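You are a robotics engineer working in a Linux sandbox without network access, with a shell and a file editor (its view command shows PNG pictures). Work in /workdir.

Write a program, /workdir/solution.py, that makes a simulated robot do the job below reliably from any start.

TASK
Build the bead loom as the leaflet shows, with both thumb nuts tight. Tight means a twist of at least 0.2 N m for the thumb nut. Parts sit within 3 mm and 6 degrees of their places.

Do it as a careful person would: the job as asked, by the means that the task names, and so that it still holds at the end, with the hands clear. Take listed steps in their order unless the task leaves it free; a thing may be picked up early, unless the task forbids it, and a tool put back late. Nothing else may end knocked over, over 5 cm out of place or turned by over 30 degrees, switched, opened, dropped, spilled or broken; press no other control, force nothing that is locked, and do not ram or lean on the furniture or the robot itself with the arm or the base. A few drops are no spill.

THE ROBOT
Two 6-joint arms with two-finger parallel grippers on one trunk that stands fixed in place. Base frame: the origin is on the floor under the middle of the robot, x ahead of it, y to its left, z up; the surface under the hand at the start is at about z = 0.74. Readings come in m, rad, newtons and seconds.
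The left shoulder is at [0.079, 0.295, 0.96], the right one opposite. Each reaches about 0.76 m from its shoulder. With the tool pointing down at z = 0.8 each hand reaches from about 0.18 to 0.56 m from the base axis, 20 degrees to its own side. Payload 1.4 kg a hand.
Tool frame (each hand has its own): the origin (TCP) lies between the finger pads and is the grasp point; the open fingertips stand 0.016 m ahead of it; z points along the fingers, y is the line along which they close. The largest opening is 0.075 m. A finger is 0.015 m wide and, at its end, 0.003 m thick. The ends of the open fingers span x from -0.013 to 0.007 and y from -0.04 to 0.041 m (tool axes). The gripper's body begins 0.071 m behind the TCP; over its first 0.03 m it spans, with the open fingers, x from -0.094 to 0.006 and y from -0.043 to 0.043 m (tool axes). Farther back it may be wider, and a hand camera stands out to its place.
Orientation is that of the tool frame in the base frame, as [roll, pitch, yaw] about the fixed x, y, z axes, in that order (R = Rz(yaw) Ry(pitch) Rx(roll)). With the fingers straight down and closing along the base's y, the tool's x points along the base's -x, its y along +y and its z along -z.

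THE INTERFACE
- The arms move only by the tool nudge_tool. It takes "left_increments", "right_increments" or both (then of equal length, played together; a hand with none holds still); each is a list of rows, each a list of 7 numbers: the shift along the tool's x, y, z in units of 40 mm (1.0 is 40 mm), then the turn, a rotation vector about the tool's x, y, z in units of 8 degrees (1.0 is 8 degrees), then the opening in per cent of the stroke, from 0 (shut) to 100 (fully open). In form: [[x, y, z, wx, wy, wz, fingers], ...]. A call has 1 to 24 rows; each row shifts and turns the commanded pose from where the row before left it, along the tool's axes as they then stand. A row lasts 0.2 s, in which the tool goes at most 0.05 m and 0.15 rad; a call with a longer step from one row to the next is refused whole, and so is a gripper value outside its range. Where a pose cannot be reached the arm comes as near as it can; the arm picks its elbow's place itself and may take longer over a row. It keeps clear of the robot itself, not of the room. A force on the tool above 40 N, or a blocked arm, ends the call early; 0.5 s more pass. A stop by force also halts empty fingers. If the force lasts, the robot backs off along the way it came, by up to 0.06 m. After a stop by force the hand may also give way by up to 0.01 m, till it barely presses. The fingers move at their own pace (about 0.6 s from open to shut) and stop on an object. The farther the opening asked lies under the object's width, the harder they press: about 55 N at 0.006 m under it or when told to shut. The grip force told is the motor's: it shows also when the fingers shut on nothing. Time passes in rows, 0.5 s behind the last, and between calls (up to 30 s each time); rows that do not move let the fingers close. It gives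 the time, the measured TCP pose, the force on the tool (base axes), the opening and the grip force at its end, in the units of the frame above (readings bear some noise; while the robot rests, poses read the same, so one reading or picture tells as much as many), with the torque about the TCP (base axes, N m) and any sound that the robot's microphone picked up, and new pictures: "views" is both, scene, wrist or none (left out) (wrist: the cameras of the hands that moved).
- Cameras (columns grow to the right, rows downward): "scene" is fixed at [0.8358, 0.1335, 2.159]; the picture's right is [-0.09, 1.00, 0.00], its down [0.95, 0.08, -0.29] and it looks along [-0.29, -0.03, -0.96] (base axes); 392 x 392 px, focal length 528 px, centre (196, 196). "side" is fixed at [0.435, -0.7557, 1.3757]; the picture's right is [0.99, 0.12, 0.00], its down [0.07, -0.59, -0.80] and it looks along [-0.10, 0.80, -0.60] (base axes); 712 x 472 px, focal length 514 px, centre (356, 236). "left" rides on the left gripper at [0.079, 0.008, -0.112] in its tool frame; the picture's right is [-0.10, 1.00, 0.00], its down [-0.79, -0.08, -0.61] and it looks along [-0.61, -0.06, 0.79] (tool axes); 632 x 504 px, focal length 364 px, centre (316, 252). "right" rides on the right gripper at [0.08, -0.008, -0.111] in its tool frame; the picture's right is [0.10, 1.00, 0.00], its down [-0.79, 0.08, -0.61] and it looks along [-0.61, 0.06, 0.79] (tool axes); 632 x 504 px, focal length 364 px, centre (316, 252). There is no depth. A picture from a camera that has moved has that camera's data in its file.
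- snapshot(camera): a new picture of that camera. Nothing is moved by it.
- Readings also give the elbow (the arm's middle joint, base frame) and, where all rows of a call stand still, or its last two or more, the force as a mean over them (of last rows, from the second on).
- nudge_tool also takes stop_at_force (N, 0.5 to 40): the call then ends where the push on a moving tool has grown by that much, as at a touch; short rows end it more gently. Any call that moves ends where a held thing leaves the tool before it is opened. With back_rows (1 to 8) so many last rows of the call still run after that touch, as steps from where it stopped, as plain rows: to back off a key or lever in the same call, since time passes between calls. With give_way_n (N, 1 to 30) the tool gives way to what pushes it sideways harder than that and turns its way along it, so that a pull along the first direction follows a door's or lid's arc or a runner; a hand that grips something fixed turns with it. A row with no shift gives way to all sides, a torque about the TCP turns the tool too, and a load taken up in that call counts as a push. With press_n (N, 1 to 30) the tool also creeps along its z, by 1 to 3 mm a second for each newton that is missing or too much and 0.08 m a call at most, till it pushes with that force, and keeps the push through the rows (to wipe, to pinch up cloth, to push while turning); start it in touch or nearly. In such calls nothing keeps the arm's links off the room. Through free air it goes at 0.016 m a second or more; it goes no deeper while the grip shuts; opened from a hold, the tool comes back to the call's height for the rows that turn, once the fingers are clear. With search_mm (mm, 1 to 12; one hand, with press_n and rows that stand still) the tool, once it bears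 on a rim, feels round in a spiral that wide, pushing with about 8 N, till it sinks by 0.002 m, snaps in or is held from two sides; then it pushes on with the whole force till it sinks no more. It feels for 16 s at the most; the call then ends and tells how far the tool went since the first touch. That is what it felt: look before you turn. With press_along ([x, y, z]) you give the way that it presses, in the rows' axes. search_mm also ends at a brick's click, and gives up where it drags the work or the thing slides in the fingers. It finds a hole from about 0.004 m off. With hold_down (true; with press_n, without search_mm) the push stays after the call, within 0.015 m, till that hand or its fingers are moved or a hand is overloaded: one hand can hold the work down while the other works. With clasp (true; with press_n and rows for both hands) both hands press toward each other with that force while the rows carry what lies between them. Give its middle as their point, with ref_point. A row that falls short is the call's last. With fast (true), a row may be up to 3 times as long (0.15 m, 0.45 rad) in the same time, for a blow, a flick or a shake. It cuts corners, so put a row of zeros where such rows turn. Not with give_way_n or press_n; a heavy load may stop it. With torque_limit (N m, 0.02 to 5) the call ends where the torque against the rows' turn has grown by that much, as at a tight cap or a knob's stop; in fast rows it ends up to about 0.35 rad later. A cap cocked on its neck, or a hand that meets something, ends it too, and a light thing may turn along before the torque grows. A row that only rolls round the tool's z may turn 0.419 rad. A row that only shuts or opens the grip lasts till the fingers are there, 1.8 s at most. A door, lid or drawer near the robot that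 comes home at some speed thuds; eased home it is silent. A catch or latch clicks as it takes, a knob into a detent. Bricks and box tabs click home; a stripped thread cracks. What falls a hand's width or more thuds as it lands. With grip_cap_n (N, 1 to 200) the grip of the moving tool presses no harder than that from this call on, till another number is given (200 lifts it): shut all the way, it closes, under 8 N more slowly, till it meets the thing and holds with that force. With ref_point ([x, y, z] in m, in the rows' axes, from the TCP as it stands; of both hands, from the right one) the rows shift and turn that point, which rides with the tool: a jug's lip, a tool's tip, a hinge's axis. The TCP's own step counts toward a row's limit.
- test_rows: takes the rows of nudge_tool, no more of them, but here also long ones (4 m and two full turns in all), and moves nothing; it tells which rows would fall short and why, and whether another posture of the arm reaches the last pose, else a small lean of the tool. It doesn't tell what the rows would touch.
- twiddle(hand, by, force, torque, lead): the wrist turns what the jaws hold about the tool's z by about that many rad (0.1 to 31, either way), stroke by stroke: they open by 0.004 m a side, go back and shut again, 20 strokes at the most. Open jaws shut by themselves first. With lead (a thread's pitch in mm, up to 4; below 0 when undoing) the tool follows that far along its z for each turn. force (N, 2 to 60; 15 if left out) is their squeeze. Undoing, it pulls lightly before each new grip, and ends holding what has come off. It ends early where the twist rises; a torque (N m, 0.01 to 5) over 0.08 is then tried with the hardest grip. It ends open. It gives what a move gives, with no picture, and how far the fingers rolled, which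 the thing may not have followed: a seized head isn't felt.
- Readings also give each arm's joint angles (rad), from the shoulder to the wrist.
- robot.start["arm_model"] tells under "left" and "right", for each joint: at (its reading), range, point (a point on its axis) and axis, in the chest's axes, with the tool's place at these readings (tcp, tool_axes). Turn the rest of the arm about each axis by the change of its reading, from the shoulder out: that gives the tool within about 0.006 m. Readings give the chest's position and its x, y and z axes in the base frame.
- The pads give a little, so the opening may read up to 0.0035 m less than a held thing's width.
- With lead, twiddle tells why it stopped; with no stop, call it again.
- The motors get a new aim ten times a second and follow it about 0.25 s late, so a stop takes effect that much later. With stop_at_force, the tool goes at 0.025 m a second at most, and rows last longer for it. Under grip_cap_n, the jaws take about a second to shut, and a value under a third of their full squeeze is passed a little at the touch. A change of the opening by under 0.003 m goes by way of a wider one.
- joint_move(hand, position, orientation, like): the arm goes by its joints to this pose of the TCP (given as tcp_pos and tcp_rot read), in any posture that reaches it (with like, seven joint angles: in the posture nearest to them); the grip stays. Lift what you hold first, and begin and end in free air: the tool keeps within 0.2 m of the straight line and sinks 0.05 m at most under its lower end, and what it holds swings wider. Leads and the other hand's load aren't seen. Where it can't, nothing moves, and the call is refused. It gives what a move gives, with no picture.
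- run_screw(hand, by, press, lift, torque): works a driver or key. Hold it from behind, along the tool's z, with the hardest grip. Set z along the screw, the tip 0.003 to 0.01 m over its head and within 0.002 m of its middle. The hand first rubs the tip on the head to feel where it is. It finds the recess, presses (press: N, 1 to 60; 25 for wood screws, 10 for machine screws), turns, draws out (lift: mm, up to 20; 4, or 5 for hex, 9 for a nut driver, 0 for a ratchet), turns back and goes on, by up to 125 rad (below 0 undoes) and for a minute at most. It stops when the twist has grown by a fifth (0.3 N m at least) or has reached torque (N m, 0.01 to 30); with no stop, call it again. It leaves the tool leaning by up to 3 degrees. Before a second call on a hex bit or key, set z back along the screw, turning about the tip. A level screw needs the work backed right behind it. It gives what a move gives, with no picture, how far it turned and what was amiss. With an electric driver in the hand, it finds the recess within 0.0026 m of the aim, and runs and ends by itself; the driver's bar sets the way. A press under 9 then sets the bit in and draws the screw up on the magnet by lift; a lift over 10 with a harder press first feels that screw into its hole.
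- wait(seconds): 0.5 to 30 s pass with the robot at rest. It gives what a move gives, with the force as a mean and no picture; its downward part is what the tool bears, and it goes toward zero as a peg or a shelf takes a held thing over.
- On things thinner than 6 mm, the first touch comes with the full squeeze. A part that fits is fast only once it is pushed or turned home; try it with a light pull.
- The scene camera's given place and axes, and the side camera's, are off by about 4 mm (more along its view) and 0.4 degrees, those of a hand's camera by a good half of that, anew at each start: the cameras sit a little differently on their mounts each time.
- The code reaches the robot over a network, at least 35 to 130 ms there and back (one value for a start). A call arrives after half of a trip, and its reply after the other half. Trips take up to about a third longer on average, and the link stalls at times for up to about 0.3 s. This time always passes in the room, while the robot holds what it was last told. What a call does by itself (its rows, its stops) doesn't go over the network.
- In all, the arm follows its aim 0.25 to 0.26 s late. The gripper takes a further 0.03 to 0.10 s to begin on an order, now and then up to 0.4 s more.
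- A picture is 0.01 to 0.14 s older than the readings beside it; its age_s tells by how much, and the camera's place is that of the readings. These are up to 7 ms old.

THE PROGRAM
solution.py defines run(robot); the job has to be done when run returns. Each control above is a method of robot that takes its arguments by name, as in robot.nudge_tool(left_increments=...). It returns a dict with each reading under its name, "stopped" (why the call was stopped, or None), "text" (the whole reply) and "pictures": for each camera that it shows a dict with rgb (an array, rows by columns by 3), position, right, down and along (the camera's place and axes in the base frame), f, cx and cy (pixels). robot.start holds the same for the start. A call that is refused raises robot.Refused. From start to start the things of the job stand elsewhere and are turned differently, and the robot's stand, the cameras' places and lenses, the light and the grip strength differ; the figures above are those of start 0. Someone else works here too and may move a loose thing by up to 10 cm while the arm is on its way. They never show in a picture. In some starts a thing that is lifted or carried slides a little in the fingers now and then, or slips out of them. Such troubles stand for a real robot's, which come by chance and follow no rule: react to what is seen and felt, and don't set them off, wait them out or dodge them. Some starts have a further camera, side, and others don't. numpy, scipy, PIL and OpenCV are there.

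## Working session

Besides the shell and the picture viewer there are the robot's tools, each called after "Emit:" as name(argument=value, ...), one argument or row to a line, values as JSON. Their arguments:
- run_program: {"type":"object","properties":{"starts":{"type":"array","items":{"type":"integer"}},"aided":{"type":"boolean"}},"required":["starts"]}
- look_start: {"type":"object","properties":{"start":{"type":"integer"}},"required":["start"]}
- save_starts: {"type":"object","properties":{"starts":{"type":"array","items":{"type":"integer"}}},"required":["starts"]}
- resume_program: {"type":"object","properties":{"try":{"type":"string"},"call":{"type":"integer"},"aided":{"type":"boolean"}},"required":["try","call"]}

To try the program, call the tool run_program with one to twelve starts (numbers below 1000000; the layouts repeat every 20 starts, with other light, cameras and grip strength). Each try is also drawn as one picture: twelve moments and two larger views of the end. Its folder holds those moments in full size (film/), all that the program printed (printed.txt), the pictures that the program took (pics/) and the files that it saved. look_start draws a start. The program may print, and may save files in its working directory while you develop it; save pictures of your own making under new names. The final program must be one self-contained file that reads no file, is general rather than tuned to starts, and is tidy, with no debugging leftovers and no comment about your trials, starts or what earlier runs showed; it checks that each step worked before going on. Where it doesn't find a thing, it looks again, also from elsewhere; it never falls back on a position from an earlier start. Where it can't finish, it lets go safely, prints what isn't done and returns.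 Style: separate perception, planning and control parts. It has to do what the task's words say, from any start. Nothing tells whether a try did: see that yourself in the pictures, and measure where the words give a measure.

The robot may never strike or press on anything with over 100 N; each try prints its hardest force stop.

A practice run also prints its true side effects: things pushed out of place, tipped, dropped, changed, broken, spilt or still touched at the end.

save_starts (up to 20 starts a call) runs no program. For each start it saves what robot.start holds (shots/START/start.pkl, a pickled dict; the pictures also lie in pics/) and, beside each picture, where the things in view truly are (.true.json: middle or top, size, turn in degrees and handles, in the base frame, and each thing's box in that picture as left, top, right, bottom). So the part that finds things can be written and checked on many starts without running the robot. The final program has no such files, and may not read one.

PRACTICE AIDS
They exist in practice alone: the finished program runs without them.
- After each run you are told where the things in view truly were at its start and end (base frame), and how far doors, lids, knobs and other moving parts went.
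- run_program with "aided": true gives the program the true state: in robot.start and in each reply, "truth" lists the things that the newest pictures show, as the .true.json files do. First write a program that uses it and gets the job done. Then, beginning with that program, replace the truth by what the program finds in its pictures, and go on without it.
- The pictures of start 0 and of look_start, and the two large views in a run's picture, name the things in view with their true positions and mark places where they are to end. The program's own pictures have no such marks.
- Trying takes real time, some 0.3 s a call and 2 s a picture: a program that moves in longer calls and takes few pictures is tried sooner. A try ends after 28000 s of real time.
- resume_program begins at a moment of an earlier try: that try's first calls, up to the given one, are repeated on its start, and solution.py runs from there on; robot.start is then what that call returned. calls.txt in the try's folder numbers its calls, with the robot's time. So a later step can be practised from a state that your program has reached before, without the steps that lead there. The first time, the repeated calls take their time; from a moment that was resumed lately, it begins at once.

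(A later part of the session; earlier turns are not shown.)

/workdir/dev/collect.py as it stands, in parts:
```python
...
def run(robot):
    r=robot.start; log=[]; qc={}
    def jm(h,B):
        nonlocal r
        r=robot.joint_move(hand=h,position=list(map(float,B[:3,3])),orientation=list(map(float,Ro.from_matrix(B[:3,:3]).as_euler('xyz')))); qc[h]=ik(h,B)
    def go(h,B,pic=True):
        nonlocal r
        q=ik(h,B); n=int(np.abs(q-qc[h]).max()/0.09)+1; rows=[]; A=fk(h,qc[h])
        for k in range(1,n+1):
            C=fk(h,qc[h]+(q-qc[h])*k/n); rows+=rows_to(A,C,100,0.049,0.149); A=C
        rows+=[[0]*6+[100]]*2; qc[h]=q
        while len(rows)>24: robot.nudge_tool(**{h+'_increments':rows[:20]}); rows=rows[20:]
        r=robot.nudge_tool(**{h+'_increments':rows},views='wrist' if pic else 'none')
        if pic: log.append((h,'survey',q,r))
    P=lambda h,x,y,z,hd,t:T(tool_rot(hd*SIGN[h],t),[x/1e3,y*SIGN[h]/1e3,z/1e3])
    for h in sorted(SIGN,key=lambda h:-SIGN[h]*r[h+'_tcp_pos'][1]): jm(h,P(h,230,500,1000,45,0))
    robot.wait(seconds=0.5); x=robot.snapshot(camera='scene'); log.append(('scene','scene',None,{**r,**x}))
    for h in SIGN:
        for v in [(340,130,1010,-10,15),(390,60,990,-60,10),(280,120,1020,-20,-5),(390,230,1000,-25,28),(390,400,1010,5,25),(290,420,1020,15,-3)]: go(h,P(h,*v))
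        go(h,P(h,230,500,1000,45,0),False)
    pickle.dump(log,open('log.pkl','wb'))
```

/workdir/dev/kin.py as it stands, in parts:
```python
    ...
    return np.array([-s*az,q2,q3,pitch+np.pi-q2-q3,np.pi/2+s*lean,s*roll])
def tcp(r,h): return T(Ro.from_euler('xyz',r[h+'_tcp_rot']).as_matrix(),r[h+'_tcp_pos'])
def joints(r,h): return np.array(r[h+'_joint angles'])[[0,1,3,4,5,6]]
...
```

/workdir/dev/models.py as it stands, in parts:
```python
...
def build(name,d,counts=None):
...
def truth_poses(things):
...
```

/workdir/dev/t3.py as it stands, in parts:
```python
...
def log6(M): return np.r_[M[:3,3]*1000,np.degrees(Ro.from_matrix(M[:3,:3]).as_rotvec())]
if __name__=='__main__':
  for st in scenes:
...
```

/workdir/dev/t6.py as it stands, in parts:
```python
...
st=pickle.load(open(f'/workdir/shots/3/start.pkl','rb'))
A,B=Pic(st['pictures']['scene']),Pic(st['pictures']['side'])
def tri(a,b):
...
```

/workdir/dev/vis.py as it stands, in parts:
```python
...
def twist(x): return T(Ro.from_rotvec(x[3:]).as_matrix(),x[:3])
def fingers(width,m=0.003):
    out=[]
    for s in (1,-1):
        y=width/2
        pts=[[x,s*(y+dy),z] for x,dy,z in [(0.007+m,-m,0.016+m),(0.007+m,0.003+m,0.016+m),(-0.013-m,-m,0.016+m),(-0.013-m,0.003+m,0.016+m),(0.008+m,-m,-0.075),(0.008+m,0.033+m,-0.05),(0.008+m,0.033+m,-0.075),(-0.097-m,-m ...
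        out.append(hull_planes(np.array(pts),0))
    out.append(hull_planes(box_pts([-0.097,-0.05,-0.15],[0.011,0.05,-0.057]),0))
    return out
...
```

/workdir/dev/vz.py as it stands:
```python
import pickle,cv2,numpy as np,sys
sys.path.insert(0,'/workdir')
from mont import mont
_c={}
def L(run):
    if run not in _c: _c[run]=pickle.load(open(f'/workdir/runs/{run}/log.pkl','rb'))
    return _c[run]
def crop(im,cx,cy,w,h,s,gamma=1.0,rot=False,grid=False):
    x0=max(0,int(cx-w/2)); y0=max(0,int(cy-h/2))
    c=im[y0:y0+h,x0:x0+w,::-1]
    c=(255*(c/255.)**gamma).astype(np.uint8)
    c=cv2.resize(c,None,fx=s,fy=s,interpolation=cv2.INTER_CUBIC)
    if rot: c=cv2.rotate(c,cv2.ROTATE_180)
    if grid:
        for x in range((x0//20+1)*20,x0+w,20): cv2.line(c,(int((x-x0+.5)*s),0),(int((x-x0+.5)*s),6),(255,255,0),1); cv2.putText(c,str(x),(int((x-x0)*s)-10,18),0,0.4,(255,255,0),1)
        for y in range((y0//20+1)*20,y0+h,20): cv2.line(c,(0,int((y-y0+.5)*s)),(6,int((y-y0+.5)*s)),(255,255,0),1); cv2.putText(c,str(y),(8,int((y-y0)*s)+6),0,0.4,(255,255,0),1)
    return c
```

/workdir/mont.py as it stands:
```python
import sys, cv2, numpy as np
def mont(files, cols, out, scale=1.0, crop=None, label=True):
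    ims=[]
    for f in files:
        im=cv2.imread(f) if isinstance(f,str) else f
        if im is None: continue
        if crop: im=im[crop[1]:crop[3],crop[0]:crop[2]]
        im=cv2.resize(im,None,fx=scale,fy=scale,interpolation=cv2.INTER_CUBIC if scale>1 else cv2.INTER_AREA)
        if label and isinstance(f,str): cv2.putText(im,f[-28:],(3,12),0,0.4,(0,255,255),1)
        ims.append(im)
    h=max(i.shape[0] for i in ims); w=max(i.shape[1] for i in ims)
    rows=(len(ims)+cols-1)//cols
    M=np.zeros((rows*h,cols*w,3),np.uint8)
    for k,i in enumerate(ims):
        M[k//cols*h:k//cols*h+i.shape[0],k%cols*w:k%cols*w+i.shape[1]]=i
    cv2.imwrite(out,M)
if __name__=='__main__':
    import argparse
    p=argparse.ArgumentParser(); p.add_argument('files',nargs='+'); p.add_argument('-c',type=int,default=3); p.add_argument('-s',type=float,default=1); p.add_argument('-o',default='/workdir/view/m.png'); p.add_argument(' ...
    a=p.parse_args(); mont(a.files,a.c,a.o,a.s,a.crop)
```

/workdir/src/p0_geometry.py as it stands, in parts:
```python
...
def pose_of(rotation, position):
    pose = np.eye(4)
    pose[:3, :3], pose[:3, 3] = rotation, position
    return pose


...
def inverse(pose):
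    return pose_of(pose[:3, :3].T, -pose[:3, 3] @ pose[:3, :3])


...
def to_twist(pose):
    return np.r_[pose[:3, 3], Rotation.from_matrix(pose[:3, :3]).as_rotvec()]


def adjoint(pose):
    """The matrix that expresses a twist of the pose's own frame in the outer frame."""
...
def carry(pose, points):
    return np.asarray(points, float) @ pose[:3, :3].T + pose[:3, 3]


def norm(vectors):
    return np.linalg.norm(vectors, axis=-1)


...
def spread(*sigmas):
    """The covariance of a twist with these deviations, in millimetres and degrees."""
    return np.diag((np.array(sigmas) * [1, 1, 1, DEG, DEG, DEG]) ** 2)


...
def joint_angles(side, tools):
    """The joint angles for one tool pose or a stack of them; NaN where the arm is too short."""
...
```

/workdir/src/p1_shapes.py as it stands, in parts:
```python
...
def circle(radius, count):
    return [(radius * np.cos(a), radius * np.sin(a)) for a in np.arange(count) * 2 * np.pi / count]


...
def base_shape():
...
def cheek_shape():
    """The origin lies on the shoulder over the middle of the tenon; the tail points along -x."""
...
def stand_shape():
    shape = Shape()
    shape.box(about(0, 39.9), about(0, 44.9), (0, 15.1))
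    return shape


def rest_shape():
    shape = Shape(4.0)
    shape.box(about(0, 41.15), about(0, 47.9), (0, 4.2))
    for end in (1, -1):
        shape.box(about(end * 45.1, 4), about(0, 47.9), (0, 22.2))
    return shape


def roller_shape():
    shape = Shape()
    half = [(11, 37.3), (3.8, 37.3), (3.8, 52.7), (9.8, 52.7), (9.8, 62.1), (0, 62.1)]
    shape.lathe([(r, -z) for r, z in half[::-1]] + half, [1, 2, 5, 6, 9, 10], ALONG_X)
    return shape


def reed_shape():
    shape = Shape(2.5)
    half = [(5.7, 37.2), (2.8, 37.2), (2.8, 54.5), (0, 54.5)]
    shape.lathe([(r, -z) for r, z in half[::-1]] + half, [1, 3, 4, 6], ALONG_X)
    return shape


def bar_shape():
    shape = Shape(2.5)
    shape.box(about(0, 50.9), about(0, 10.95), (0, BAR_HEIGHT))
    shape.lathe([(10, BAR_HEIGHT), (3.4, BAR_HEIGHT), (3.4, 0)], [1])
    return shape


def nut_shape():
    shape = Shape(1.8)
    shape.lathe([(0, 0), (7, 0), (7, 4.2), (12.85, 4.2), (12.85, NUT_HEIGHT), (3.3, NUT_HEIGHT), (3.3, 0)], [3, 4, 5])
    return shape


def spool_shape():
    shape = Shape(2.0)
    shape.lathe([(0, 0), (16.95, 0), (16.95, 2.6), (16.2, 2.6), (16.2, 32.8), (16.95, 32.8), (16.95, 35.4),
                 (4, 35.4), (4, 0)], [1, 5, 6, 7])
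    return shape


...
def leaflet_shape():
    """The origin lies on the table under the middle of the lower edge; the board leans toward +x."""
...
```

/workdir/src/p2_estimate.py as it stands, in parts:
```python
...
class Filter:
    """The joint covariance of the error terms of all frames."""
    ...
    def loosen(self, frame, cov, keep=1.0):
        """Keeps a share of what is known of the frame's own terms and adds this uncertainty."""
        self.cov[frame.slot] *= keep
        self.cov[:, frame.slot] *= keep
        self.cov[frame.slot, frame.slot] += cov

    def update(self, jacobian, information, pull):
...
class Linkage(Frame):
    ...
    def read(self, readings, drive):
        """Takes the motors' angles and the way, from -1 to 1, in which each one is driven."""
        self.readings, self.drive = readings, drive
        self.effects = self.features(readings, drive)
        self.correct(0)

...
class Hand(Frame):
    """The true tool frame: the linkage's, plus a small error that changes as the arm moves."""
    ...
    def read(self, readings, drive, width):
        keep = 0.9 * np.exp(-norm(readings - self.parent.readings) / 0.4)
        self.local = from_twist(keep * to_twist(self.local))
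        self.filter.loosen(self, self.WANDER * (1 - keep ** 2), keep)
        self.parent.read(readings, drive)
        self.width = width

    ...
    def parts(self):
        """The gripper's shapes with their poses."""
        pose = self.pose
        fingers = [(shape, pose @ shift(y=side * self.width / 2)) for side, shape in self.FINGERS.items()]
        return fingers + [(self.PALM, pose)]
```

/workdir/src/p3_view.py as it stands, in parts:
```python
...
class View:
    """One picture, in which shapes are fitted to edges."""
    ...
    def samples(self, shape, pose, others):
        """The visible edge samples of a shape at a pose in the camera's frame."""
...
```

Emit:
run_program(
  starts=[0,1,2,3,9,10,13,15,18,19],
  aided=true,
)

```text
start 0: the program ran to its end; ended at 41 s after 18 calls; force stops 0; side effects: none; picture: runs/010_start0/film.png
truly, at the start (base frame, m): loom base middle [0.484, 0.113, 0.766], turned -87.0 degrees; loom cheek middle [0.34, 0.316, 0.785], turned -28.0 degrees; loom cheek middle [0.318, 0.274, 0.785], turned -28.0 degrees; warp roller middle [0.477, 0.393, 0.76], turned -68.0 degrees; spring reed middle [0.496, 0.348, 0.76], turned -67.0 degrees; clamp bar middle [0.398, 0.493, 0.745], turned -55.0 degrees; teal thread spool middle [0.328, -0.241, 0.758], turned -130.0 degrees; loom cheek middle [0.388, -0.114, 0.785], turned -26.0 degrees; loom cheek middle [0.367, -0.157, 0.785], turned -26.0 degrees; warp roller middle [0.54, -0.146, 0.76], turned -113.0 degrees; spring reed middle [0.521, -0.191, 0.76], turned -113.0 degrees; clamp bar middle [0.444, -0.33, 0.745], turned 99.0 degrees; red thread spool middle [0.515, 0.507, 0.758], turned 176.0 degrees; thumb nut middle [0.593, 0.283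, 0.747], turned -158.0 degrees; thumb nut middle [0.351, 0.13, 0.747], turned -156.0 degrees; cheek stand middle [0.337, 0.291, 0.748], turned -28.0 degrees
truly, at the end (base frame, m): loom base middle [0.484, 0.113, 0.766], turned -87.0 degrees; loom cheek middle [0.34, 0.316, 0.785], turned -28.0 degrees; loom cheek middle [0.318, 0.274, 0.785], turned -28.0 degrees; warp roller middle [0.477, 0.393, 0.76], turned -68.0 degrees; spring reed middle [0.496, 0.348, 0.76], turned -67.0 degrees; clamp bar middle [0.398, 0.493, 0.745], turned -55.0 degrees; teal thread spool middle [0.328, -0.241, 0.758], turned -130.0 degrees; loom cheek middle [0.388, -0.114, 0.785], turned -26.0 degrees; loom cheek middle [0.367, -0.157, 0.785], turned -26.0 degrees; warp roller middle [0.54, -0.146, 0.76], turned -113.0 degrees; spring reed middle [0.521, -0.191, 0.76], turned -113.0 degrees; clamp bar middle [0.444, -0.33, 0.745], turned 99.0 degrees; red thread spool middle [0.515, 0.507, 0.758], turned 176.0 degrees; thumb nut middle [0.593, 0.283, 0.747], turned -158.0 degrees; thumb nut middle [0.351, 0.13, 0.747], turned -156.0 degrees; cheek stand middle [0.337, 0.291, 0.748], turned -28.0 degrees

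start 1: the program ran to its end; ended at 41 s after 18 calls; force stops 0; side effects: none; picture: runs/010_start1/film.png
truly, at the start (base frame, m): loom base middle [0.455, 0.099, 0.766], turned -93.0 degrees; loom cheek middle [0.352, 0.404, 0.785], turned -21.0 degrees; loom cheek middle [0.334, 0.359, 0.785], turned -21.0 degrees; warp roller middle [0.507, 0.401, 0.76], turned -114.0 degrees; spring reed middle [0.488, 0.356, 0.76], turned -114.0 degrees; clamp bar middle [0.412, 0.504, 0.745], turned 83.0 degrees; teal thread spool middle [0.599, 0.04, 0.758], turned -59.0 degrees; loom cheek middle [0.334, -0.142, 0.785], turned -15.0 degrees; loom cheek middle [0.322, -0.188, 0.785], turned -15.0 degrees; warp roller middle [0.503, -0.144, 0.76], turned -93.0 degrees; spring reed middle [0.5, -0.192, 0.76], turned -93.0 degrees; clamp bar middle [0.349, -0.313, 0.745], turned 175.0 degrees; red thread spool middle [0.591, 0.254, 0.758], turned -4.0 degrees; thumb nut middle [0.62, 0.171, 0.747], turned 67.0 degrees; thumb nut middle [0.549, -0.325, 0.747], turned 90.0 degrees; cheek stand middle [0.351, 0.378, 0.748], turned -21.0 degrees
truly, at the end (base frame, m): loom base middle [0.455, 0.099, 0.766], turned -93.0 degrees; loom cheek middle [0.352, 0.404, 0.785], turned -21.0 degrees; loom cheek middle [0.334, 0.359, 0.785], turned -21.0 degrees; warp roller middle [0.507, 0.401, 0.76], turned -114.0 degrees; spring reed middle [0.488, 0.356, 0.76], turned -114.0 degrees; clamp bar middle [0.412, 0.504, 0.745], turned 83.0 degrees; teal thread spool middle [0.599, 0.04, 0.758], turned -59.0 degrees; loom cheek middle [0.334, -0.142, 0.785], turned -15.0 degrees; loom cheek middle [0.322, -0.188, 0.785], turned -15.0 degrees; warp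 roller middle [0.503, -0.144, 0.76], turned -93.0 degrees; spring reed middle [0.5, -0.192, 0.76], turned -93.0 degrees; clamp bar middle [0.349, -0.313, 0.745], turned 175.0 degrees; red thread spool middle [0.591, 0.254, 0.758], turned -4.0 degrees; thumb nut middle [0.62, 0.171, 0.747], turned 67.0 degrees; thumb nut middle [0.549, -0.325, 0.747], turned 90.0 degrees; cheek stand middle [0.351, 0.378, 0.748], turned -21.0 degrees

start 2: the program ran to its end; ended at 40 s after 18 calls; force stops 0; side effects: none; picture: runs/010_start2/film.png
truly, at the start (base frame, m): loom base middle [0.56, -0.043, 0.766], turned 5.0 degrees; loom cheek middle [0.485, 0.21, 0.785], turned -28.0 degrees; loom cheek middle [0.462, 0.168, 0.785], turned -28.0 degrees; warp roller middle [0.535, 0.343, 0.76], turned -113.0 degrees; spring reed middle [0.516, 0.298, 0.76], turned -113.0 degrees; clamp bar middle [0.37, 0.298, 0.745], turned 8.0 degrees; teal thread spool middle [0.363, -0.225, 0.758], turned 133.0 degrees; loom cheek middle [0.466, -0.208, 0.785], turned 0.0 degrees; loom cheek middle [0.466, -0.256, 0.785], turned 0.0 degrees; warp roller middle [0.647, -0.214, 0.76], turned -77.0 degrees; spring reed middle [0.657, -0.261, 0.76], turned -77.0 degrees; clamp bar middle [0.542, -0.292, 0.745], turned 1.0 degrees; red thread spool middle [0.639, 0.169, 0.758], turned 124.0 degrees; thumb nut middle [0.426, 0.339, 0.747], turned 163.0 degrees; thumb nut middle [0.469, -0.158, 0.747], turned 91.0 degrees; roller rest middle [0.526, 0.321, 0.751], turned -113.0 degrees
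truly, at the end (base frame, m): loom base middle [0.56, -0.043, 0.766], turned 5.0 degrees; loom cheek middle [0.485, 0.21, 0.785], turned -28.0 degrees; loom cheek middle [0.462, 0.168, 0.785], turned -28.0 degrees; warp roller middle [0.535, 0.343, 0.76], turned -113.0 degrees; spring reed middle [0.516, 0.298, 0.76], turned -113.0 degrees; clamp bar middle [0.37, 0.298, 0.745], turned 8.0 degrees; teal thread spool middle [0.363, -0.225, 0.758], turned 133.0 degrees; loom cheek middle [0.466, -0.208, 0.785], turned 0.0 degrees; loom cheek middle [0.466, -0.256, 0.785], turned 0.0 degrees; warp roller middle [0.647, -0.214, 0.76], turned -77.0 degrees; spring reed middle [0.657, -0.261, 0.76], turned -77.0 degrees; clamp bar middle [0.542, -0.292, 0.745], turned 1.0 degrees; red thread spool middle [0.639, 0.169, 0.758], turned 124.0 degrees; thumb nut middle [0.426, 0.339, 0.747], turned 163.0 degrees; thumb nut middle [0.469, -0.158, 0.747], turned 91.0 degrees; roller rest middle [0.526, 0.321, 0.751], turned -113.0 degrees

start 3: the program ran to its end; ended at 39 s after 18 calls; force stops 0; side effects: none; picture: runs/010_start3/film.png
truly, at the start (base frame, m): loom base middle [0.515, 0.041, 0.766], turned -90.0 degrees; loom cheek middle [0.432, 0.337, 0.785], turned -10.0 degrees; loom cheek middle [0.424, 0.289, 0.785], turned -10.0 degrees; warp roller middle [0.621, 0.316, 0.76], turned -93.0 degrees; spring reed middle [0.619, 0.268, 0.76], turned -93.0 degrees; clamp bar middle [0.473, 0.463, 0.745], turned 150.0 degrees; teal thread spool middle [0.519, -0.406, 0.758], turned 138.0 degrees; loom cheek middle [0.403, -0.196, 0.785], turned 31.0 degrees; loom cheek middle [0.427, -0.237, 0.785], turned 31.0 degrees; warp roller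 middle [0.567, -0.237, 0.76], turned -64.0 degrees; spring reed middle [0.588, -0.281, 0.76], turned -64.0 degrees; clamp bar middle [0.385, -0.366, 0.745], turned -164.0 degrees; red thread spool middle [0.714, 0.409, 0.758], turned 160.0 degrees; thumb nut middle [0.319, 0.356, 0.747], turned 161.0 degrees; thumb nut middle [0.653, -0.077, 0.747], turned -160.0 degrees; cheek stand middle [0.437, 0.311, 0.748], turned -10.0 degrees
truly, at the end (base frame, m): loom base middle [0.515, 0.041, 0.766], turned -90.0 degrees; loom cheek middle [0.432, 0.337, 0.785], turned -10.0 degrees; loom cheek middle [0.424, 0.289, 0.785], turned -10.0 degrees; warp roller middle [0.621, 0.316, 0.76], turned -93.0 degrees; spring reed middle [0.619, 0.268, 0.76], turned -93.0 degrees; clamp bar middle [0.473, 0.463, 0.745], turned 150.0 degrees; teal thread spool middle [0.519, -0.406, 0.758], turned 138.0 degrees; loom cheek middle [0.403, -0.196, 0.785], turned 31.0 degrees; loom cheek middle [0.427, -0.237, 0.785], turned 31.0 degrees; warp roller middle [0.567, -0.237, 0.76], turned -64.0 degrees; spring reed middle [0.588, -0.281, 0.76], turned -64.0 degrees; clamp bar middle [0.385, -0.366, 0.745], turned -164.0 degrees; red thread spool middle [0.714, 0.409, 0.758], turned 160.0 degrees; thumb nut middle [0.319, 0.356, 0.747], turned 161.0 degrees; thumb nut middle [0.653, -0.077, 0.747], turned -160.0 degrees; cheek stand middle [0.437, 0.311, 0.748], turned -10.0 degrees

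start 9: the program ran to its end; ended at 41 s after 18 calls; force stops 0; side effects: none; picture: runs/010_start9/film.png
truly, at the start (base frame, m): loom base middle [0.458, -0.063, 0.766], turned -94.0 degrees; loom cheek middle [0.409, 0.272, 0.785], turned -11.0 degrees; loom cheek middle [0.399, 0.225, 0.785], turned -11.0 degrees; warp roller middle [0.54, 0.256, 0.76], turned -96.0 degrees; spring reed middle [0.536, 0.208, 0.76], turned -96.0 degrees; clamp bar middle [0.315, 0.049, 0.745], turned 179.0 degrees; teal thread spool middle [0.459, -0.561, 0.758], turned -148.0 degrees; loom cheek middle [0.387, -0.336, 0.785], turned -6.0 degrees; loom cheek middle [0.382, -0.383, 0.785], turned -6.0 degrees; warp roller middle [0.574, -0.295, 0.76], turned -78.0 degrees; spring reed middle [0.584, -0.343, 0.76], turned -78.0 degrees; clamp bar middle [0.521, -0.437, 0.745], turned 137.0 degrees; red thread spool middle [0.354, 0.351, 0.758], turned -178.0 degrees; thumb nut middle [0.311, 0.24, 0.747], turned -19.0 degrees; thumb nut middle [0.382, -0.45, 0.747], turned -82.0 degrees; cheek stand middle [0.413, 0.247, 0.748], turned -11.0 degrees
truly, at the end (base frame, m): loom base middle [0.458, -0.063, 0.766], turned -94.0 degrees; loom cheek middle [0.409, 0.272, 0.785], turned -11.0 degrees; loom cheek middle [0.399, 0.225, 0.785], turned -11.0 degrees; warp roller middle [0.54, 0.256, 0.76], turned -96.0 degrees; spring reed middle [0.536, 0.208, 0.76], turned -96.0 degrees; clamp bar middle [0.315, 0.049, 0.745], turned 179.0 degrees; teal thread spool middle [0.459, -0.561, 0.758], turned -148.0 degrees; loom cheek middle [0.387, -0.336, 0.785], turned -6.0 degrees; loom cheek middle [0.382, -0.383, 0.785], turned -6.0 degrees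; warp roller middle [0.574, -0.295, 0.76], turned -78.0 degrees; spring reed middle [0.584, -0.343, 0.76], turned -78.0 degrees; clamp bar middle [0.521, -0.437, 0.745], turned 137.0 degrees; red thread spool middle [0.354, 0.351, 0.758], turned -178.0 degrees; thumb nut middle [0.311, 0.24, 0.747], turned -19.0 degrees; thumb nut middle [0.382, -0.45, 0.747], turned -82.0 degrees; cheek stand middle [0.393, -0.36, 0.748], turned -6.0 degrees

start 10: the program ran to its end; ended at 41 s after 18 calls; force stops 0; side effects: none; picture: runs/010_start10/film.png
truly, at the start (base frame, m): loom base middle [0.48, 0.03, 0.766], turned -90.0 degrees; loom cheek middle [0.332, 0.312, 0.785], turned 2.0 degrees; loom cheek middle [0.334, 0.264, 0.785], turned 2.0 degrees; warp roller middle [0.561, 0.296, 0.76], turned -96.0 degrees; spring reed middle [0.556, 0.248, 0.76], turned -96.0 degrees; clamp bar middle [0.558, 0.402, 0.745], turned 71.0 degrees; teal thread spool middle [0.589, -0.35, 0.758], turned 103.0 degrees; loom cheek middle [0.405, -0.211, 0.785], turned 2.0 degrees; loom cheek middle [0.407, -0.259, 0.785], turned 2.0 degrees; warp roller middle [0.566, -0.216, 0.76], turned -89.0 degrees; spring reed middle [0.567, -0.265, 0.76], turned -89.0 degrees; clamp bar middle [0.302, -0.372, 0.745], turned -25.0 degrees; red thread spool middle [0.464, 0.361, 0.758], turned 81.0 degrees; thumb nut middle [0.587, 0.05, 0.747], turned -110.0 degrees; thumb nut middle [0.327, 0.2, 0.747], turned -123.0 degrees; cheek stand middle [0.415, -0.235, 0.748], turned 2.0 degrees
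truly, at the end (base frame, m): loom base middle [0.48, 0.03, 0.766], turned -90.0 degrees; loom cheek middle [0.332, 0.312, 0.785], turned 2.0 degrees; loom cheek middle [0.334, 0.264, 0.785], turned 2.0 degrees; warp roller middle [0.561, 0.296, 0.76], turned -96.0 degrees; spring reed middle [0.556, 0.248, 0.76], turned -96.0 degrees; clamp bar middle [0.558, 0.402, 0.745], turned 71.0 degrees; teal thread spool middle [0.589, -0.35, 0.758], turned 103.0 degrees; loom cheek middle [0.405, -0.211, 0.785], turned 2.0 degrees; loom cheek middle [0.407, -0.259, 0.785], turned 2.0 degrees; warp roller middle [0.566, -0.216, 0.76], turned -89.0 degrees; spring reed middle [0.567, -0.265, 0.76], turned -89.0 degrees; clamp bar middle [0.302, -0.372, 0.745], turned -25.0 degrees; red thread spool middle [0.464, 0.361, 0.758], turned 81.0 degrees; thumb nut middle [0.587, 0.05, 0.747], turned -110.0 degrees; thumb nut middle [0.327, 0.2, 0.747], turned -123.0 degrees; cheek stand middle [0.342, 0.288, 0.748], turned 2.0 degrees

start 13: the program ran to its end; ended at 39 s after 18 calls; force stops 0; side effects: none; picture: runs/010_start13/film.png
truly, at the start (base frame, m): loom base middle [0.511, 0.115, 0.766], turned -91.0 degrees; loom cheek middle [0.397, 0.428, 0.785], turned -4.0 degrees; loom cheek middle [0.394, 0.38, 0.785], turned -4.0 degrees; warp roller middle [0.589, 0.409, 0.76], turned -72.0 degrees; spring reed middle [0.604, 0.363, 0.76], turned -72.0 degrees; clamp bar middle [0.647, 0.571, 0.745], turned -150.0 degrees; teal thread spool middle [0.48, -0.295, 0.758], turned -134.0 degrees; loom cheek middle [0.427, -0.103, 0.785], turned -1.0 degrees; loom cheek middle [0.426, -0.151, 0.785], turned -1.0 degrees; warp roller middle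 [0.691, -0.078, 0.76], turned -117.0 degrees; spring reed middle [0.669, -0.121, 0.76], turned -117.0 degrees; clamp bar middle [0.373, 0.108, 0.745], turned -131.0 degrees; red thread spool middle [0.471, 0.589, 0.758], turned 116.0 degrees; thumb nut middle [0.632, 0.288, 0.747], turned -45.0 degrees; thumb nut middle [0.454, -0.222, 0.747], turned 88.0 degrees; cheek stand middle [0.405, 0.403, 0.748], turned -4.0 degrees
truly, at the end (base frame, m): loom base middle [0.511, 0.115, 0.766], turned -91.0 degrees; loom cheek middle [0.397, 0.428, 0.785], turned -4.0 degrees; loom cheek middle [0.394, 0.38, 0.785], turned -4.0 degrees; warp roller middle [0.589, 0.409, 0.76], turned -72.0 degrees; spring reed middle [0.604, 0.363, 0.76], turned -72.0 degrees; clamp bar middle [0.647, 0.571, 0.745], turned -150.0 degrees; teal thread spool middle [0.48, -0.295, 0.758], turned -134.0 degrees; loom cheek middle [0.427, -0.103, 0.785], turned -1.0 degrees; loom cheek middle [0.426, -0.151, 0.785], turned -1.0 degrees; warp roller middle [0.691, -0.078, 0.76], turned -117.0 degrees; spring reed middle [0.669, -0.121, 0.76], turned -117.0 degrees; clamp bar middle [0.373, 0.108, 0.745], turned -131.0 degrees; red thread spool middle [0.471, 0.589, 0.758], turned 116.0 degrees; thumb nut middle [0.632, 0.288, 0.747], turned -45.0 degrees; thumb nut middle [0.454, -0.222, 0.747], turned 88.0 degrees; cheek stand middle [0.405, 0.403, 0.748], turned -4.0 degrees

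start 15: the program ran to its end; ended at 41 s after 18 calls; force stops 0; side effects: none; picture: runs/010_start15/film.png
truly, at the start (base frame, m): loom base middle [0.472, 0.12, 0.766], turned -76.0 degrees; loom cheek middle [0.312, 0.404, 0.785], turned 6.0 degrees; loom cheek middle [0.316, 0.357, 0.785], turned 6.0 degrees; warp roller middle [0.46, 0.414, 0.76], turned -71.0 degrees; spring reed middle [0.476, 0.368, 0.76], turned -71.0 degrees; clamp bar middle [0.366, 0.56, 0.745], turned 5.0 degrees; teal thread spool middle [0.361, -0.27, 0.758], turned -136.0 degrees; loom cheek middle [0.325, -0.157, 0.785], turned -5.0 degrees; loom cheek middle [0.321, -0.205, 0.785], turned -5.0 degrees; warp roller middle [0.477, -0.14, 0.76], turned -101.0 degrees; spring reed middle [0.468, -0.188, 0.76], turned -101.0 degrees; clamp bar middle [0.235, -0.188, 0.745], turned 9.0 degrees; red thread spool middle [0.422, 0.545, 0.758], turned 158.0 degrees; thumb nut middle [0.26, 0.559, 0.747], turned 118.0 degrees; thumb nut middle [0.459, -0.254, 0.747], turned -162.0 degrees; cheek stand middle [0.332, -0.182, 0.748], turned -5.0 degrees
truly, at the end (base frame, m): loom base middle [0.472, 0.12, 0.766], turned -76.0 degrees; loom cheek middle [0.312, 0.404, 0.785], turned 6.0 degrees; loom cheek middle [0.316, 0.357, 0.785], turned 6.0 degrees; warp roller middle [0.46, 0.414, 0.76], turned -71.0 degrees; spring reed middle [0.476, 0.368, 0.76], turned -71.0 degrees; clamp bar middle [0.366, 0.56, 0.745], turned 5.0 degrees; teal thread spool middle [0.361, -0.27, 0.758], turned -136.0 degrees; loom cheek middle [0.325, -0.157, 0.785], turned -5.0 degrees; loom cheek middle [0.321, -0.205, 0.785], turned -5.0 degrees; warp roller middle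 [0.477, -0.14, 0.76], turned -101.0 degrees; spring reed middle [0.468, -0.188, 0.76], turned -101.0 degrees; clamp bar middle [0.235, -0.188, 0.745], turned 9.0 degrees; red thread spool middle [0.422, 0.545, 0.758], turned 158.0 degrees; thumb nut middle [0.26, 0.559, 0.747], turned 118.0 degrees; thumb nut middle [0.459, -0.254, 0.747], turned -162.0 degrees; cheek stand middle [0.323, 0.381, 0.748], turned 6.0 degrees

start 18: the program ran to its end; ended at 40 s after 18 calls; force stops 0; side effects: none; picture: runs/010_start18/film.png
truly, at the start (base frame, m): loom base middle [0.475, -0.01, 0.766], turned -81.0 degrees; loom cheek middle [0.364, 0.301, 0.785], turned -14.0 degrees; loom cheek middle [0.353, 0.254, 0.785], turned -14.0 degrees; warp roller middle [0.582, 0.279, 0.76], turned -88.0 degrees; spring reed middle [0.584, 0.231, 0.76], turned -88.0 degrees; clamp bar middle [0.484, 0.383, 0.745], turned -117.0 degrees; teal thread spool middle [0.609, -0.1, 0.758], turned -92.0 degrees; loom cheek middle [0.35, -0.262, 0.785], turned -29.0 degrees; loom cheek middle [0.327, -0.304, 0.785], turned -29.0 degrees; warp roller middle [0.509, -0.246, 0.76], turned -96.0 degrees; spring reed middle [0.504, -0.294, 0.76], turned -96.0 degrees; clamp bar middle [0.462, -0.391, 0.745], turned -38.0 degrees; red thread spool middle [0.576, 0.357, 0.758], turned 39.0 degrees; thumb nut middle [0.328, 0.009, 0.747], turned 69.0 degrees; thumb nut middle [0.309, -0.465, 0.747], turned 95.0 degrees; cheek stand middle [0.367, 0.275, 0.748], turned -14.0 degrees
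truly, at the end (base frame, m): loom base middle [0.475, -0.01, 0.766], turned -81.0 degrees; loom cheek middle [0.364, 0.301, 0.785], turned -14.0 degrees; loom cheek middle [0.353, 0.254, 0.785], turned -14.0 degrees; warp roller middle [0.582, 0.279, 0.76], turned -88.0 degrees; spring reed middle [0.584, 0.231, 0.76], turned -88.0 degrees; clamp bar middle [0.484, 0.383, 0.745], turned -117.0 degrees; teal thread spool middle [0.609, -0.1, 0.758], turned -92.0 degrees; loom cheek middle [0.35, -0.262, 0.785], turned -29.0 degrees; loom cheek middle [0.327, -0.304, 0.785], turned -29.0 degrees; warp roller middle [0.509, -0.246, 0.76], turned -96.0 degrees; spring reed middle [0.504, -0.294, 0.76], turned -96.0 degrees; clamp bar middle [0.462, -0.391, 0.745], turned -38.0 degrees; red thread spool middle [0.576, 0.357, 0.758], turned 39.0 degrees; thumb nut middle [0.328, 0.009, 0.747], turned 69.0 degrees; thumb nut middle [0.309, -0.465, 0.747], turned 95.0 degrees; cheek stand middle [0.367, 0.275, 0.748], turned -14.0 degrees

start 19: the program ran to its end; ended at 40 s after 18 calls; force stops 0; side effects: none; picture: runs/010_start19/film.png
truly, at the start (base frame, m): loom base middle [0.546, -0.033, 0.766], turned 115.0 degrees; loom cheek middle [0.4, 0.243, 0.785], turned -9.0 degrees; loom cheek middle [0.393, 0.196, 0.785], turned -9.0 degrees; warp roller middle [0.567, 0.277, 0.76], turned -95.0 degrees; spring reed middle [0.562, 0.229, 0.76], turned -95.0 degrees; clamp bar middle [0.6, 0.412, 0.745], turned 43.0 degrees; teal thread spool middle [0.36, -0.147, 0.758], turned -103.0 degrees; loom cheek middle [0.412, -0.272, 0.785], turned 1.0 degrees; loom cheek middle [0.413, -0.32, 0.785], turned 1.0 degrees; warp roller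 middle [0.638, -0.274, 0.76], turned -71.0 degrees; spring reed middle [0.655, -0.32, 0.76], turned -71.0 degrees; clamp bar middle [0.447, -0.449, 0.745], turned 99.0 degrees; red thread spool middle [0.494, 0.401, 0.758], turned 37.0 degrees; thumb nut middle [0.372, -0.048, 0.747], turned 123.0 degrees; thumb nut middle [0.461, -0.396, 0.747], turned -38.0 degrees; cheek stand middle [0.422, -0.296, 0.748], turned 1.0 degrees
truly, at the end (base frame, m): loom base middle [0.546, -0.033, 0.766], turned 115.0 degrees; loom cheek middle [0.4, 0.243, 0.785], turned -9.0 degrees; loom cheek middle [0.393, 0.196, 0.785], turned -9.0 degrees; warp roller middle [0.567, 0.277, 0.76], turned -95.0 degrees; spring reed middle [0.562, 0.229, 0.76], turned -95.0 degrees; clamp bar middle [0.6, 0.412, 0.745], turned 43.0 degrees; teal thread spool middle [0.36, -0.147, 0.758], turned -103.0 degrees; loom cheek middle [0.412, -0.272, 0.785], turned 1.0 degrees; loom cheek middle [0.413, -0.32, 0.785], turned 1.0 degrees; warp roller middle [0.638, -0.274, 0.76], turned -71.0 degrees; spring reed middle [0.655, -0.32, 0.76], turned -71.0 degrees; clamp bar middle [0.447, -0.449, 0.745], turned 99.0 degrees; red thread spool middle [0.494, 0.401, 0.758], turned 37.0 degrees; thumb nut middle [0.372, -0.048, 0.747], turned 123.0 degrees; thumb nut middle [0.461, -0.396, 0.747], turned -38.0 degrees; cheek stand middle [0.422, -0.296, 0.748], turned 1.0 degrees
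```

```bash
cd /workdir/src; cat > p4_world.py <<'E'
@dataclass(eq=False)
class Kind:
    name: str
    shape: Shape
    axis: np.ndarray = None  # the axis of a round part, about which it looks the same

    def __post_init__(self):
        corners = np.vstack(self.shape.corners)
        self.middle = (corners.min(0) + corners.max(0)) / 2
        self.radius = norm(corners - self.middle).max()


BASE, STAND, REST = Kind("base", base_shape()), Kind("stand", stand_shape()), Kind("rest", rest_shape())
CHEEK, BAR, LEAFLET = Kind("cheek", cheek_shape()), Kind("bar", bar_shape()), Kind("leaflet", leaflet_shape())
ROLLER, REED, NUT = Kind("roller", roller_shape(), X), Kind("reed", reed_shape(), X), Kind("nut", nut_shape(), Z)
TEAL, RED = Kind("teal spool", spool_shape(), Z), Kind("red spool", spool_shape(), Z)


class Body(Frame):
    """A thing on the table, in another thing or in a hand."""

    def __init__(self, estimates, kind):
        super().__init__(estimates, None, SAME, np.zeros((6, 6)))
        self.kind, self.known, self.slack = kind, False, np.zeros((6, 6))

    def put(self, parent, local, cov, slack, axes=SAME):
        """Sets the pose anew. cov is its uncertainty and slack how it may be moved, both in these axes."""
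        convert = adjoint(axes)
        if self.kind.axis is not None:
            convert[3:] -= np.outer(self.kind.axis, self.kind.axis @ convert[3:])
        self.parent, self.local, self.known = parent, local, True
        self.slack = convert @ slack @ convert.T
        self.filter.loosen(self, convert @ cov @ convert.T, keep=0)

    def put_on_table(self, pose):
        level = pose_of(pose[:3, :3].T, 0)
        self.put(None, pose, spread(6, 6, 0.2, 0.05, 0.05, 5), spread(8, 8, 0, 0, 0, 6), level)


class World:
    """All that is known about the hands and the things, kept up to date from pictures."""

    GOOD_FIT = 0.42

    def __init__(self):
        self.filter = Filter()
        self.hands = {name: Hand(self.filter, name) for name in SIDES}
        self.bodies = []

    def add(self, kind):
        self.bodies.append(Body(self.filter, kind))
        return self.bodies[-1]

    def solids(self, view, pose, kind, without=()):
        """The convex solids, in the camera's frame, that may hide a thing of this kind at this pose."""
        back = inverse(view.camera.pose)
        target, shapes = carry(back @ pose, kind.middle), []
        for body in self.bodies:
            if body.known and body not in without:
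                middle = carry(back @ body.pose, body.kind.middle)
                nearest = target * np.clip(middle @ target / (target @ target), 0, 1)
                if norm(middle - nearest) < body.kind.radius + kind.radius:
                    shapes.append((body.kind.shape, body.pose))
        if view.camera.parent:
            shapes += view.camera.parent.parts()
        return [planes @ inverse(back @ place) for shape, place in shapes for planes in shape.planes]

    def relation(self, view, frame):
        """A frame's pose as the camera sees it, the Jacobian of its twist and that twist's covariance."""
        jacobian = adjoint(inverse(frame.pose)) @ (frame.jacobian() - view.camera.jacobian())
        return inverse(view.camera.pose) @ frame.pose, jacobian, jacobian @ self.filter.cov @ jacobian.T

    def absorb(self, view, frame, match, doubt):
        """Updates the filter with a match whose twist is, beyond its noise, uncertain by doubt."""
        soften = np.linalg.inv(np.eye(6) + match.information @ doubt)
        self.filter.update(self.relation(view, frame)[1], soften @ match.information, soften @ match.pull)

    def track(self, view, body, others=None):
        """Fits a body near where it is expected. Returns the match, or None if it is out of sight."""
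        shape = body.kind.shape
        others = others or self.solids(view, body.pose, body.kind, [body])
        pose, _, prior = self.relation(view, body)
        pixel = norm(pose[:3, 3]) / view.focal
        doubt = spread(*[0.4 * pixel] * 3, *[0.25 * pixel / body.kind.radius / DEG] * 3)
        match = view.match(shape, pose, others, prior + doubt)
        if match and match.score < 0.85:
            moved = view.match(shape, pose, others, prior + doubt + body.slack)
            if moved and moved.score > max(match.score + 0.08, self.GOOD_FIT + 0.08):
                self.filter.loosen(body, body.slack)
                match = moved
        if not match or match.score < self.GOOD_FIT:
            return match
        jump = norm(match.twist[:3]) + norm(match.twist[3:]) * body.kind.radius
        if jump > 8:
            self.absorb(view, body, match, doubt + spread(*[jump / 30] * 3, *[jump / 30 / body.kind.radius / DEG] * 3))
            pose, _, prior = self.relation(view, body)
            match = view.match(shape, pose, others, prior + 4 * doubt)
        if match:
            self.absorb(view, body, match, doubt)
        return match

    def calibrate(self, view):
        """Finds how the camera sits on its hand from the outline of the open fingers."""
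        hand = view.camera.parent
        pose, _, prior = self.relation(view, hand)
        match = view.match(hand.JAWS, pose, [], prior)
        if match and match.score > 0.7:
            self.absorb(view, hand, match, spread(0.5, 0.3, 0.7, 2, 2, 2))
        return match


E
cat > ../dev/build.py <<'E'
import glob
src=''.join(open(f).read() for f in sorted(glob.glob('/workdir/src/p*.py'))).rstrip()+'\n'
open('/workdir/dev/loom.py','w').write(src)
E
cat > ../dev/off.py <<'E'
import os; os.environ['OMP_NUM_THREADS']='1'; os.environ['OPENBLAS_NUM_THREADS']='1'
exec(open('/workdir/dev/build.py').read())
from loom import *
import loom, json, time, pickle, sys
from vz import L, crop, mont
import models
np.set_printoptions(precision=1,suppress=True,linewidth=200)
def rd(r,h): return pose_of(Rotation.from_euler('xyz',r[h+'_tcp_rot']).as_matrix(),np.array(r[h+'_tcp_pos'])*1000)
def mm(M): M=M.copy(); M[:3,3]*=1000; return M
def truth(s):
    th=json.load(open(f'/workdir/shots/{s%20}/pics/000_scene.true.json'))['things']
    out=[(n,mm(M)) for n,M in models.truth_poses(th)]
    sp=[t['name'].replace(' thread','') for t in th if 'spool' in t['name']]
    return [(sp.pop(0) if n=='spool' else n,M) for n,M in out]
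KINDS={k.name:k for k in vars(loom).values() if isinstance(k,Kind)}
def overlay(w,view,s=1,jaws=False):
    im=cv2.resize(np.clip(view.image[:,:,::-1],0,255).astype(np.uint8),None,fx=s,fy=s,interpolation=cv2.INTER_CUBIC)
    back=inverse(view.camera.pose)
    items=[(b.kind.shape,b.pose,w.solids(view,b.pose,b.kind,[b])) for b in w.bodies if b.known]
    if jaws: items.append((Hand.JAWS,view.camera.parent.pose,[]))
    for sh,P,so in items:
        for p in view.samples(sh,back@P,so).pixels: cv2.circle(im,tuple(int(v) for v in ((p+.5)*s-.5)*16),16 if s>1.5 else 10,(0,255,0),-1,cv2.LINE_AA,4)
    return im
E
cat > ../dev/t8.py <<'E'
from off import *
STARTS=[0,1,2,3,9,10,13,15,18,19]
if __name__=='__main__':
  keep={}; ims=[]
  for s in STARTS:
    w=World(); tr=truth(s); t0=time.time(); out=[]
    for n,M in tr:
        b=w.add(KINDS[n]); b.put_on_table(M); b.true=M
        if n in('cheek','roller','reed'): b.put(None,M,spread(3,3,.5,.5,.5,3),spread(3,3,0,0,0,3))
    w.bodies.sort(key=lambda b:-b.kind.radius)
    sc={}
    for h,tag,q,r in pickle.load(open(f'/workdir/runs/010_start{s}/log.pkl','rb')):
        if h=='scene': continue
        hand=w.hands[h]; qr=joint_angles(hand.side,rd(r,h)); hand.read(qr,np.clip((q-qr)/np.array([6,20,12,12,12,12])*1000,-1,1),75)
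        v=View(r['pictures'][h],hand.camera)
        if len(out)%6==0: m=w.calibrate(v); sc.setdefault('jaws',[]).append(m.score); print('  jaws',m.twist[:3],end='')
        before=v.camera.pose
        for b in w.bodies:
            m=w.track(v,b)
            if m: sc.setdefault(b.kind.name,[]).append(m.score)
        e=to_twist(inverse(before)@v.camera.pose); out.append(norm(e[3:])/DEG)
        keep[s,len(out)]=(h,v.camera.pose,[(b.kind.name,b.pose) for b in w.bodies],hand.pose)
        if s in (3,15) and len(out) in (1,5,12): ims.append(overlay(w,v,0.8,True))
    A=w.bodies[0].pose@inverse(w.bodies[0].true)
    err=[norm((b.pose-A@b.true)[:2,3]) for b in w.bodies]
    print('\n',s,'t%.1f'%(time.time()-t0),'innov',np.array(out),'err',np.array(err)); print('   ',{k:'%.2f/%.2f'%(np.min(x),np.median(x)) for k,x in sc.items()})
  pickle.dump(keep,open('survey.pkl','wb')); mont(ims,3,'../view/m.png')
E
cd ../dev; python t8.py
```

```text
Traceback (most recent call last):
  File "/workdir/dev/t8.py", line 16, in <module>
    if len(out)%6==0: m=w.calibrate(v); sc.setdefault('jaws',[]).append(m.score); print('  jaws',m.twist[:3],end='')
                        ~~~~~~~~~~~^^^
  File "/workdir/dev/loom.py", line 727, in calibrate
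    self.absorb(view, hand, match, spread(0.5, 0.3, 0.7, 2, 2, 2))
    ~~~~~~~~~~~^^^^^^^^^^^^^^^^^^^^^^^^^^^^^^^^^^^^^^^^^^^^^^^^^^^
  File "/workdir/dev/loom.py", line 695, in absorb
    self.filter.update(self.relation(view, frame)[1], soften @ match.information, soften @ match.pull)
    ~~~~~~~~~~~~~~~~~~^^^^^^^^^^^^^^^^^^^^^^^^^^^^^^^^^^^^^^^^^^^^^^^^^^^^^^^^^^^^^^^^^^^^^^^^^^^^^^^^
  File "/workdir/dev/loom.py", line 380, in update
    frame.correct(step[frame.slot])
    ~~~~~~~~~~~~~^^^^^^^^^^^^^^^^^^
  File "/workdir/dev/loom.py", line 437, in correct
    self.links = link_poses(self.side, self.readings + self.effects @ self.terms)
                                                       ^^^^^^^^^^^^
AttributeError: 'Linkage' object has no attribute 'effects'
```

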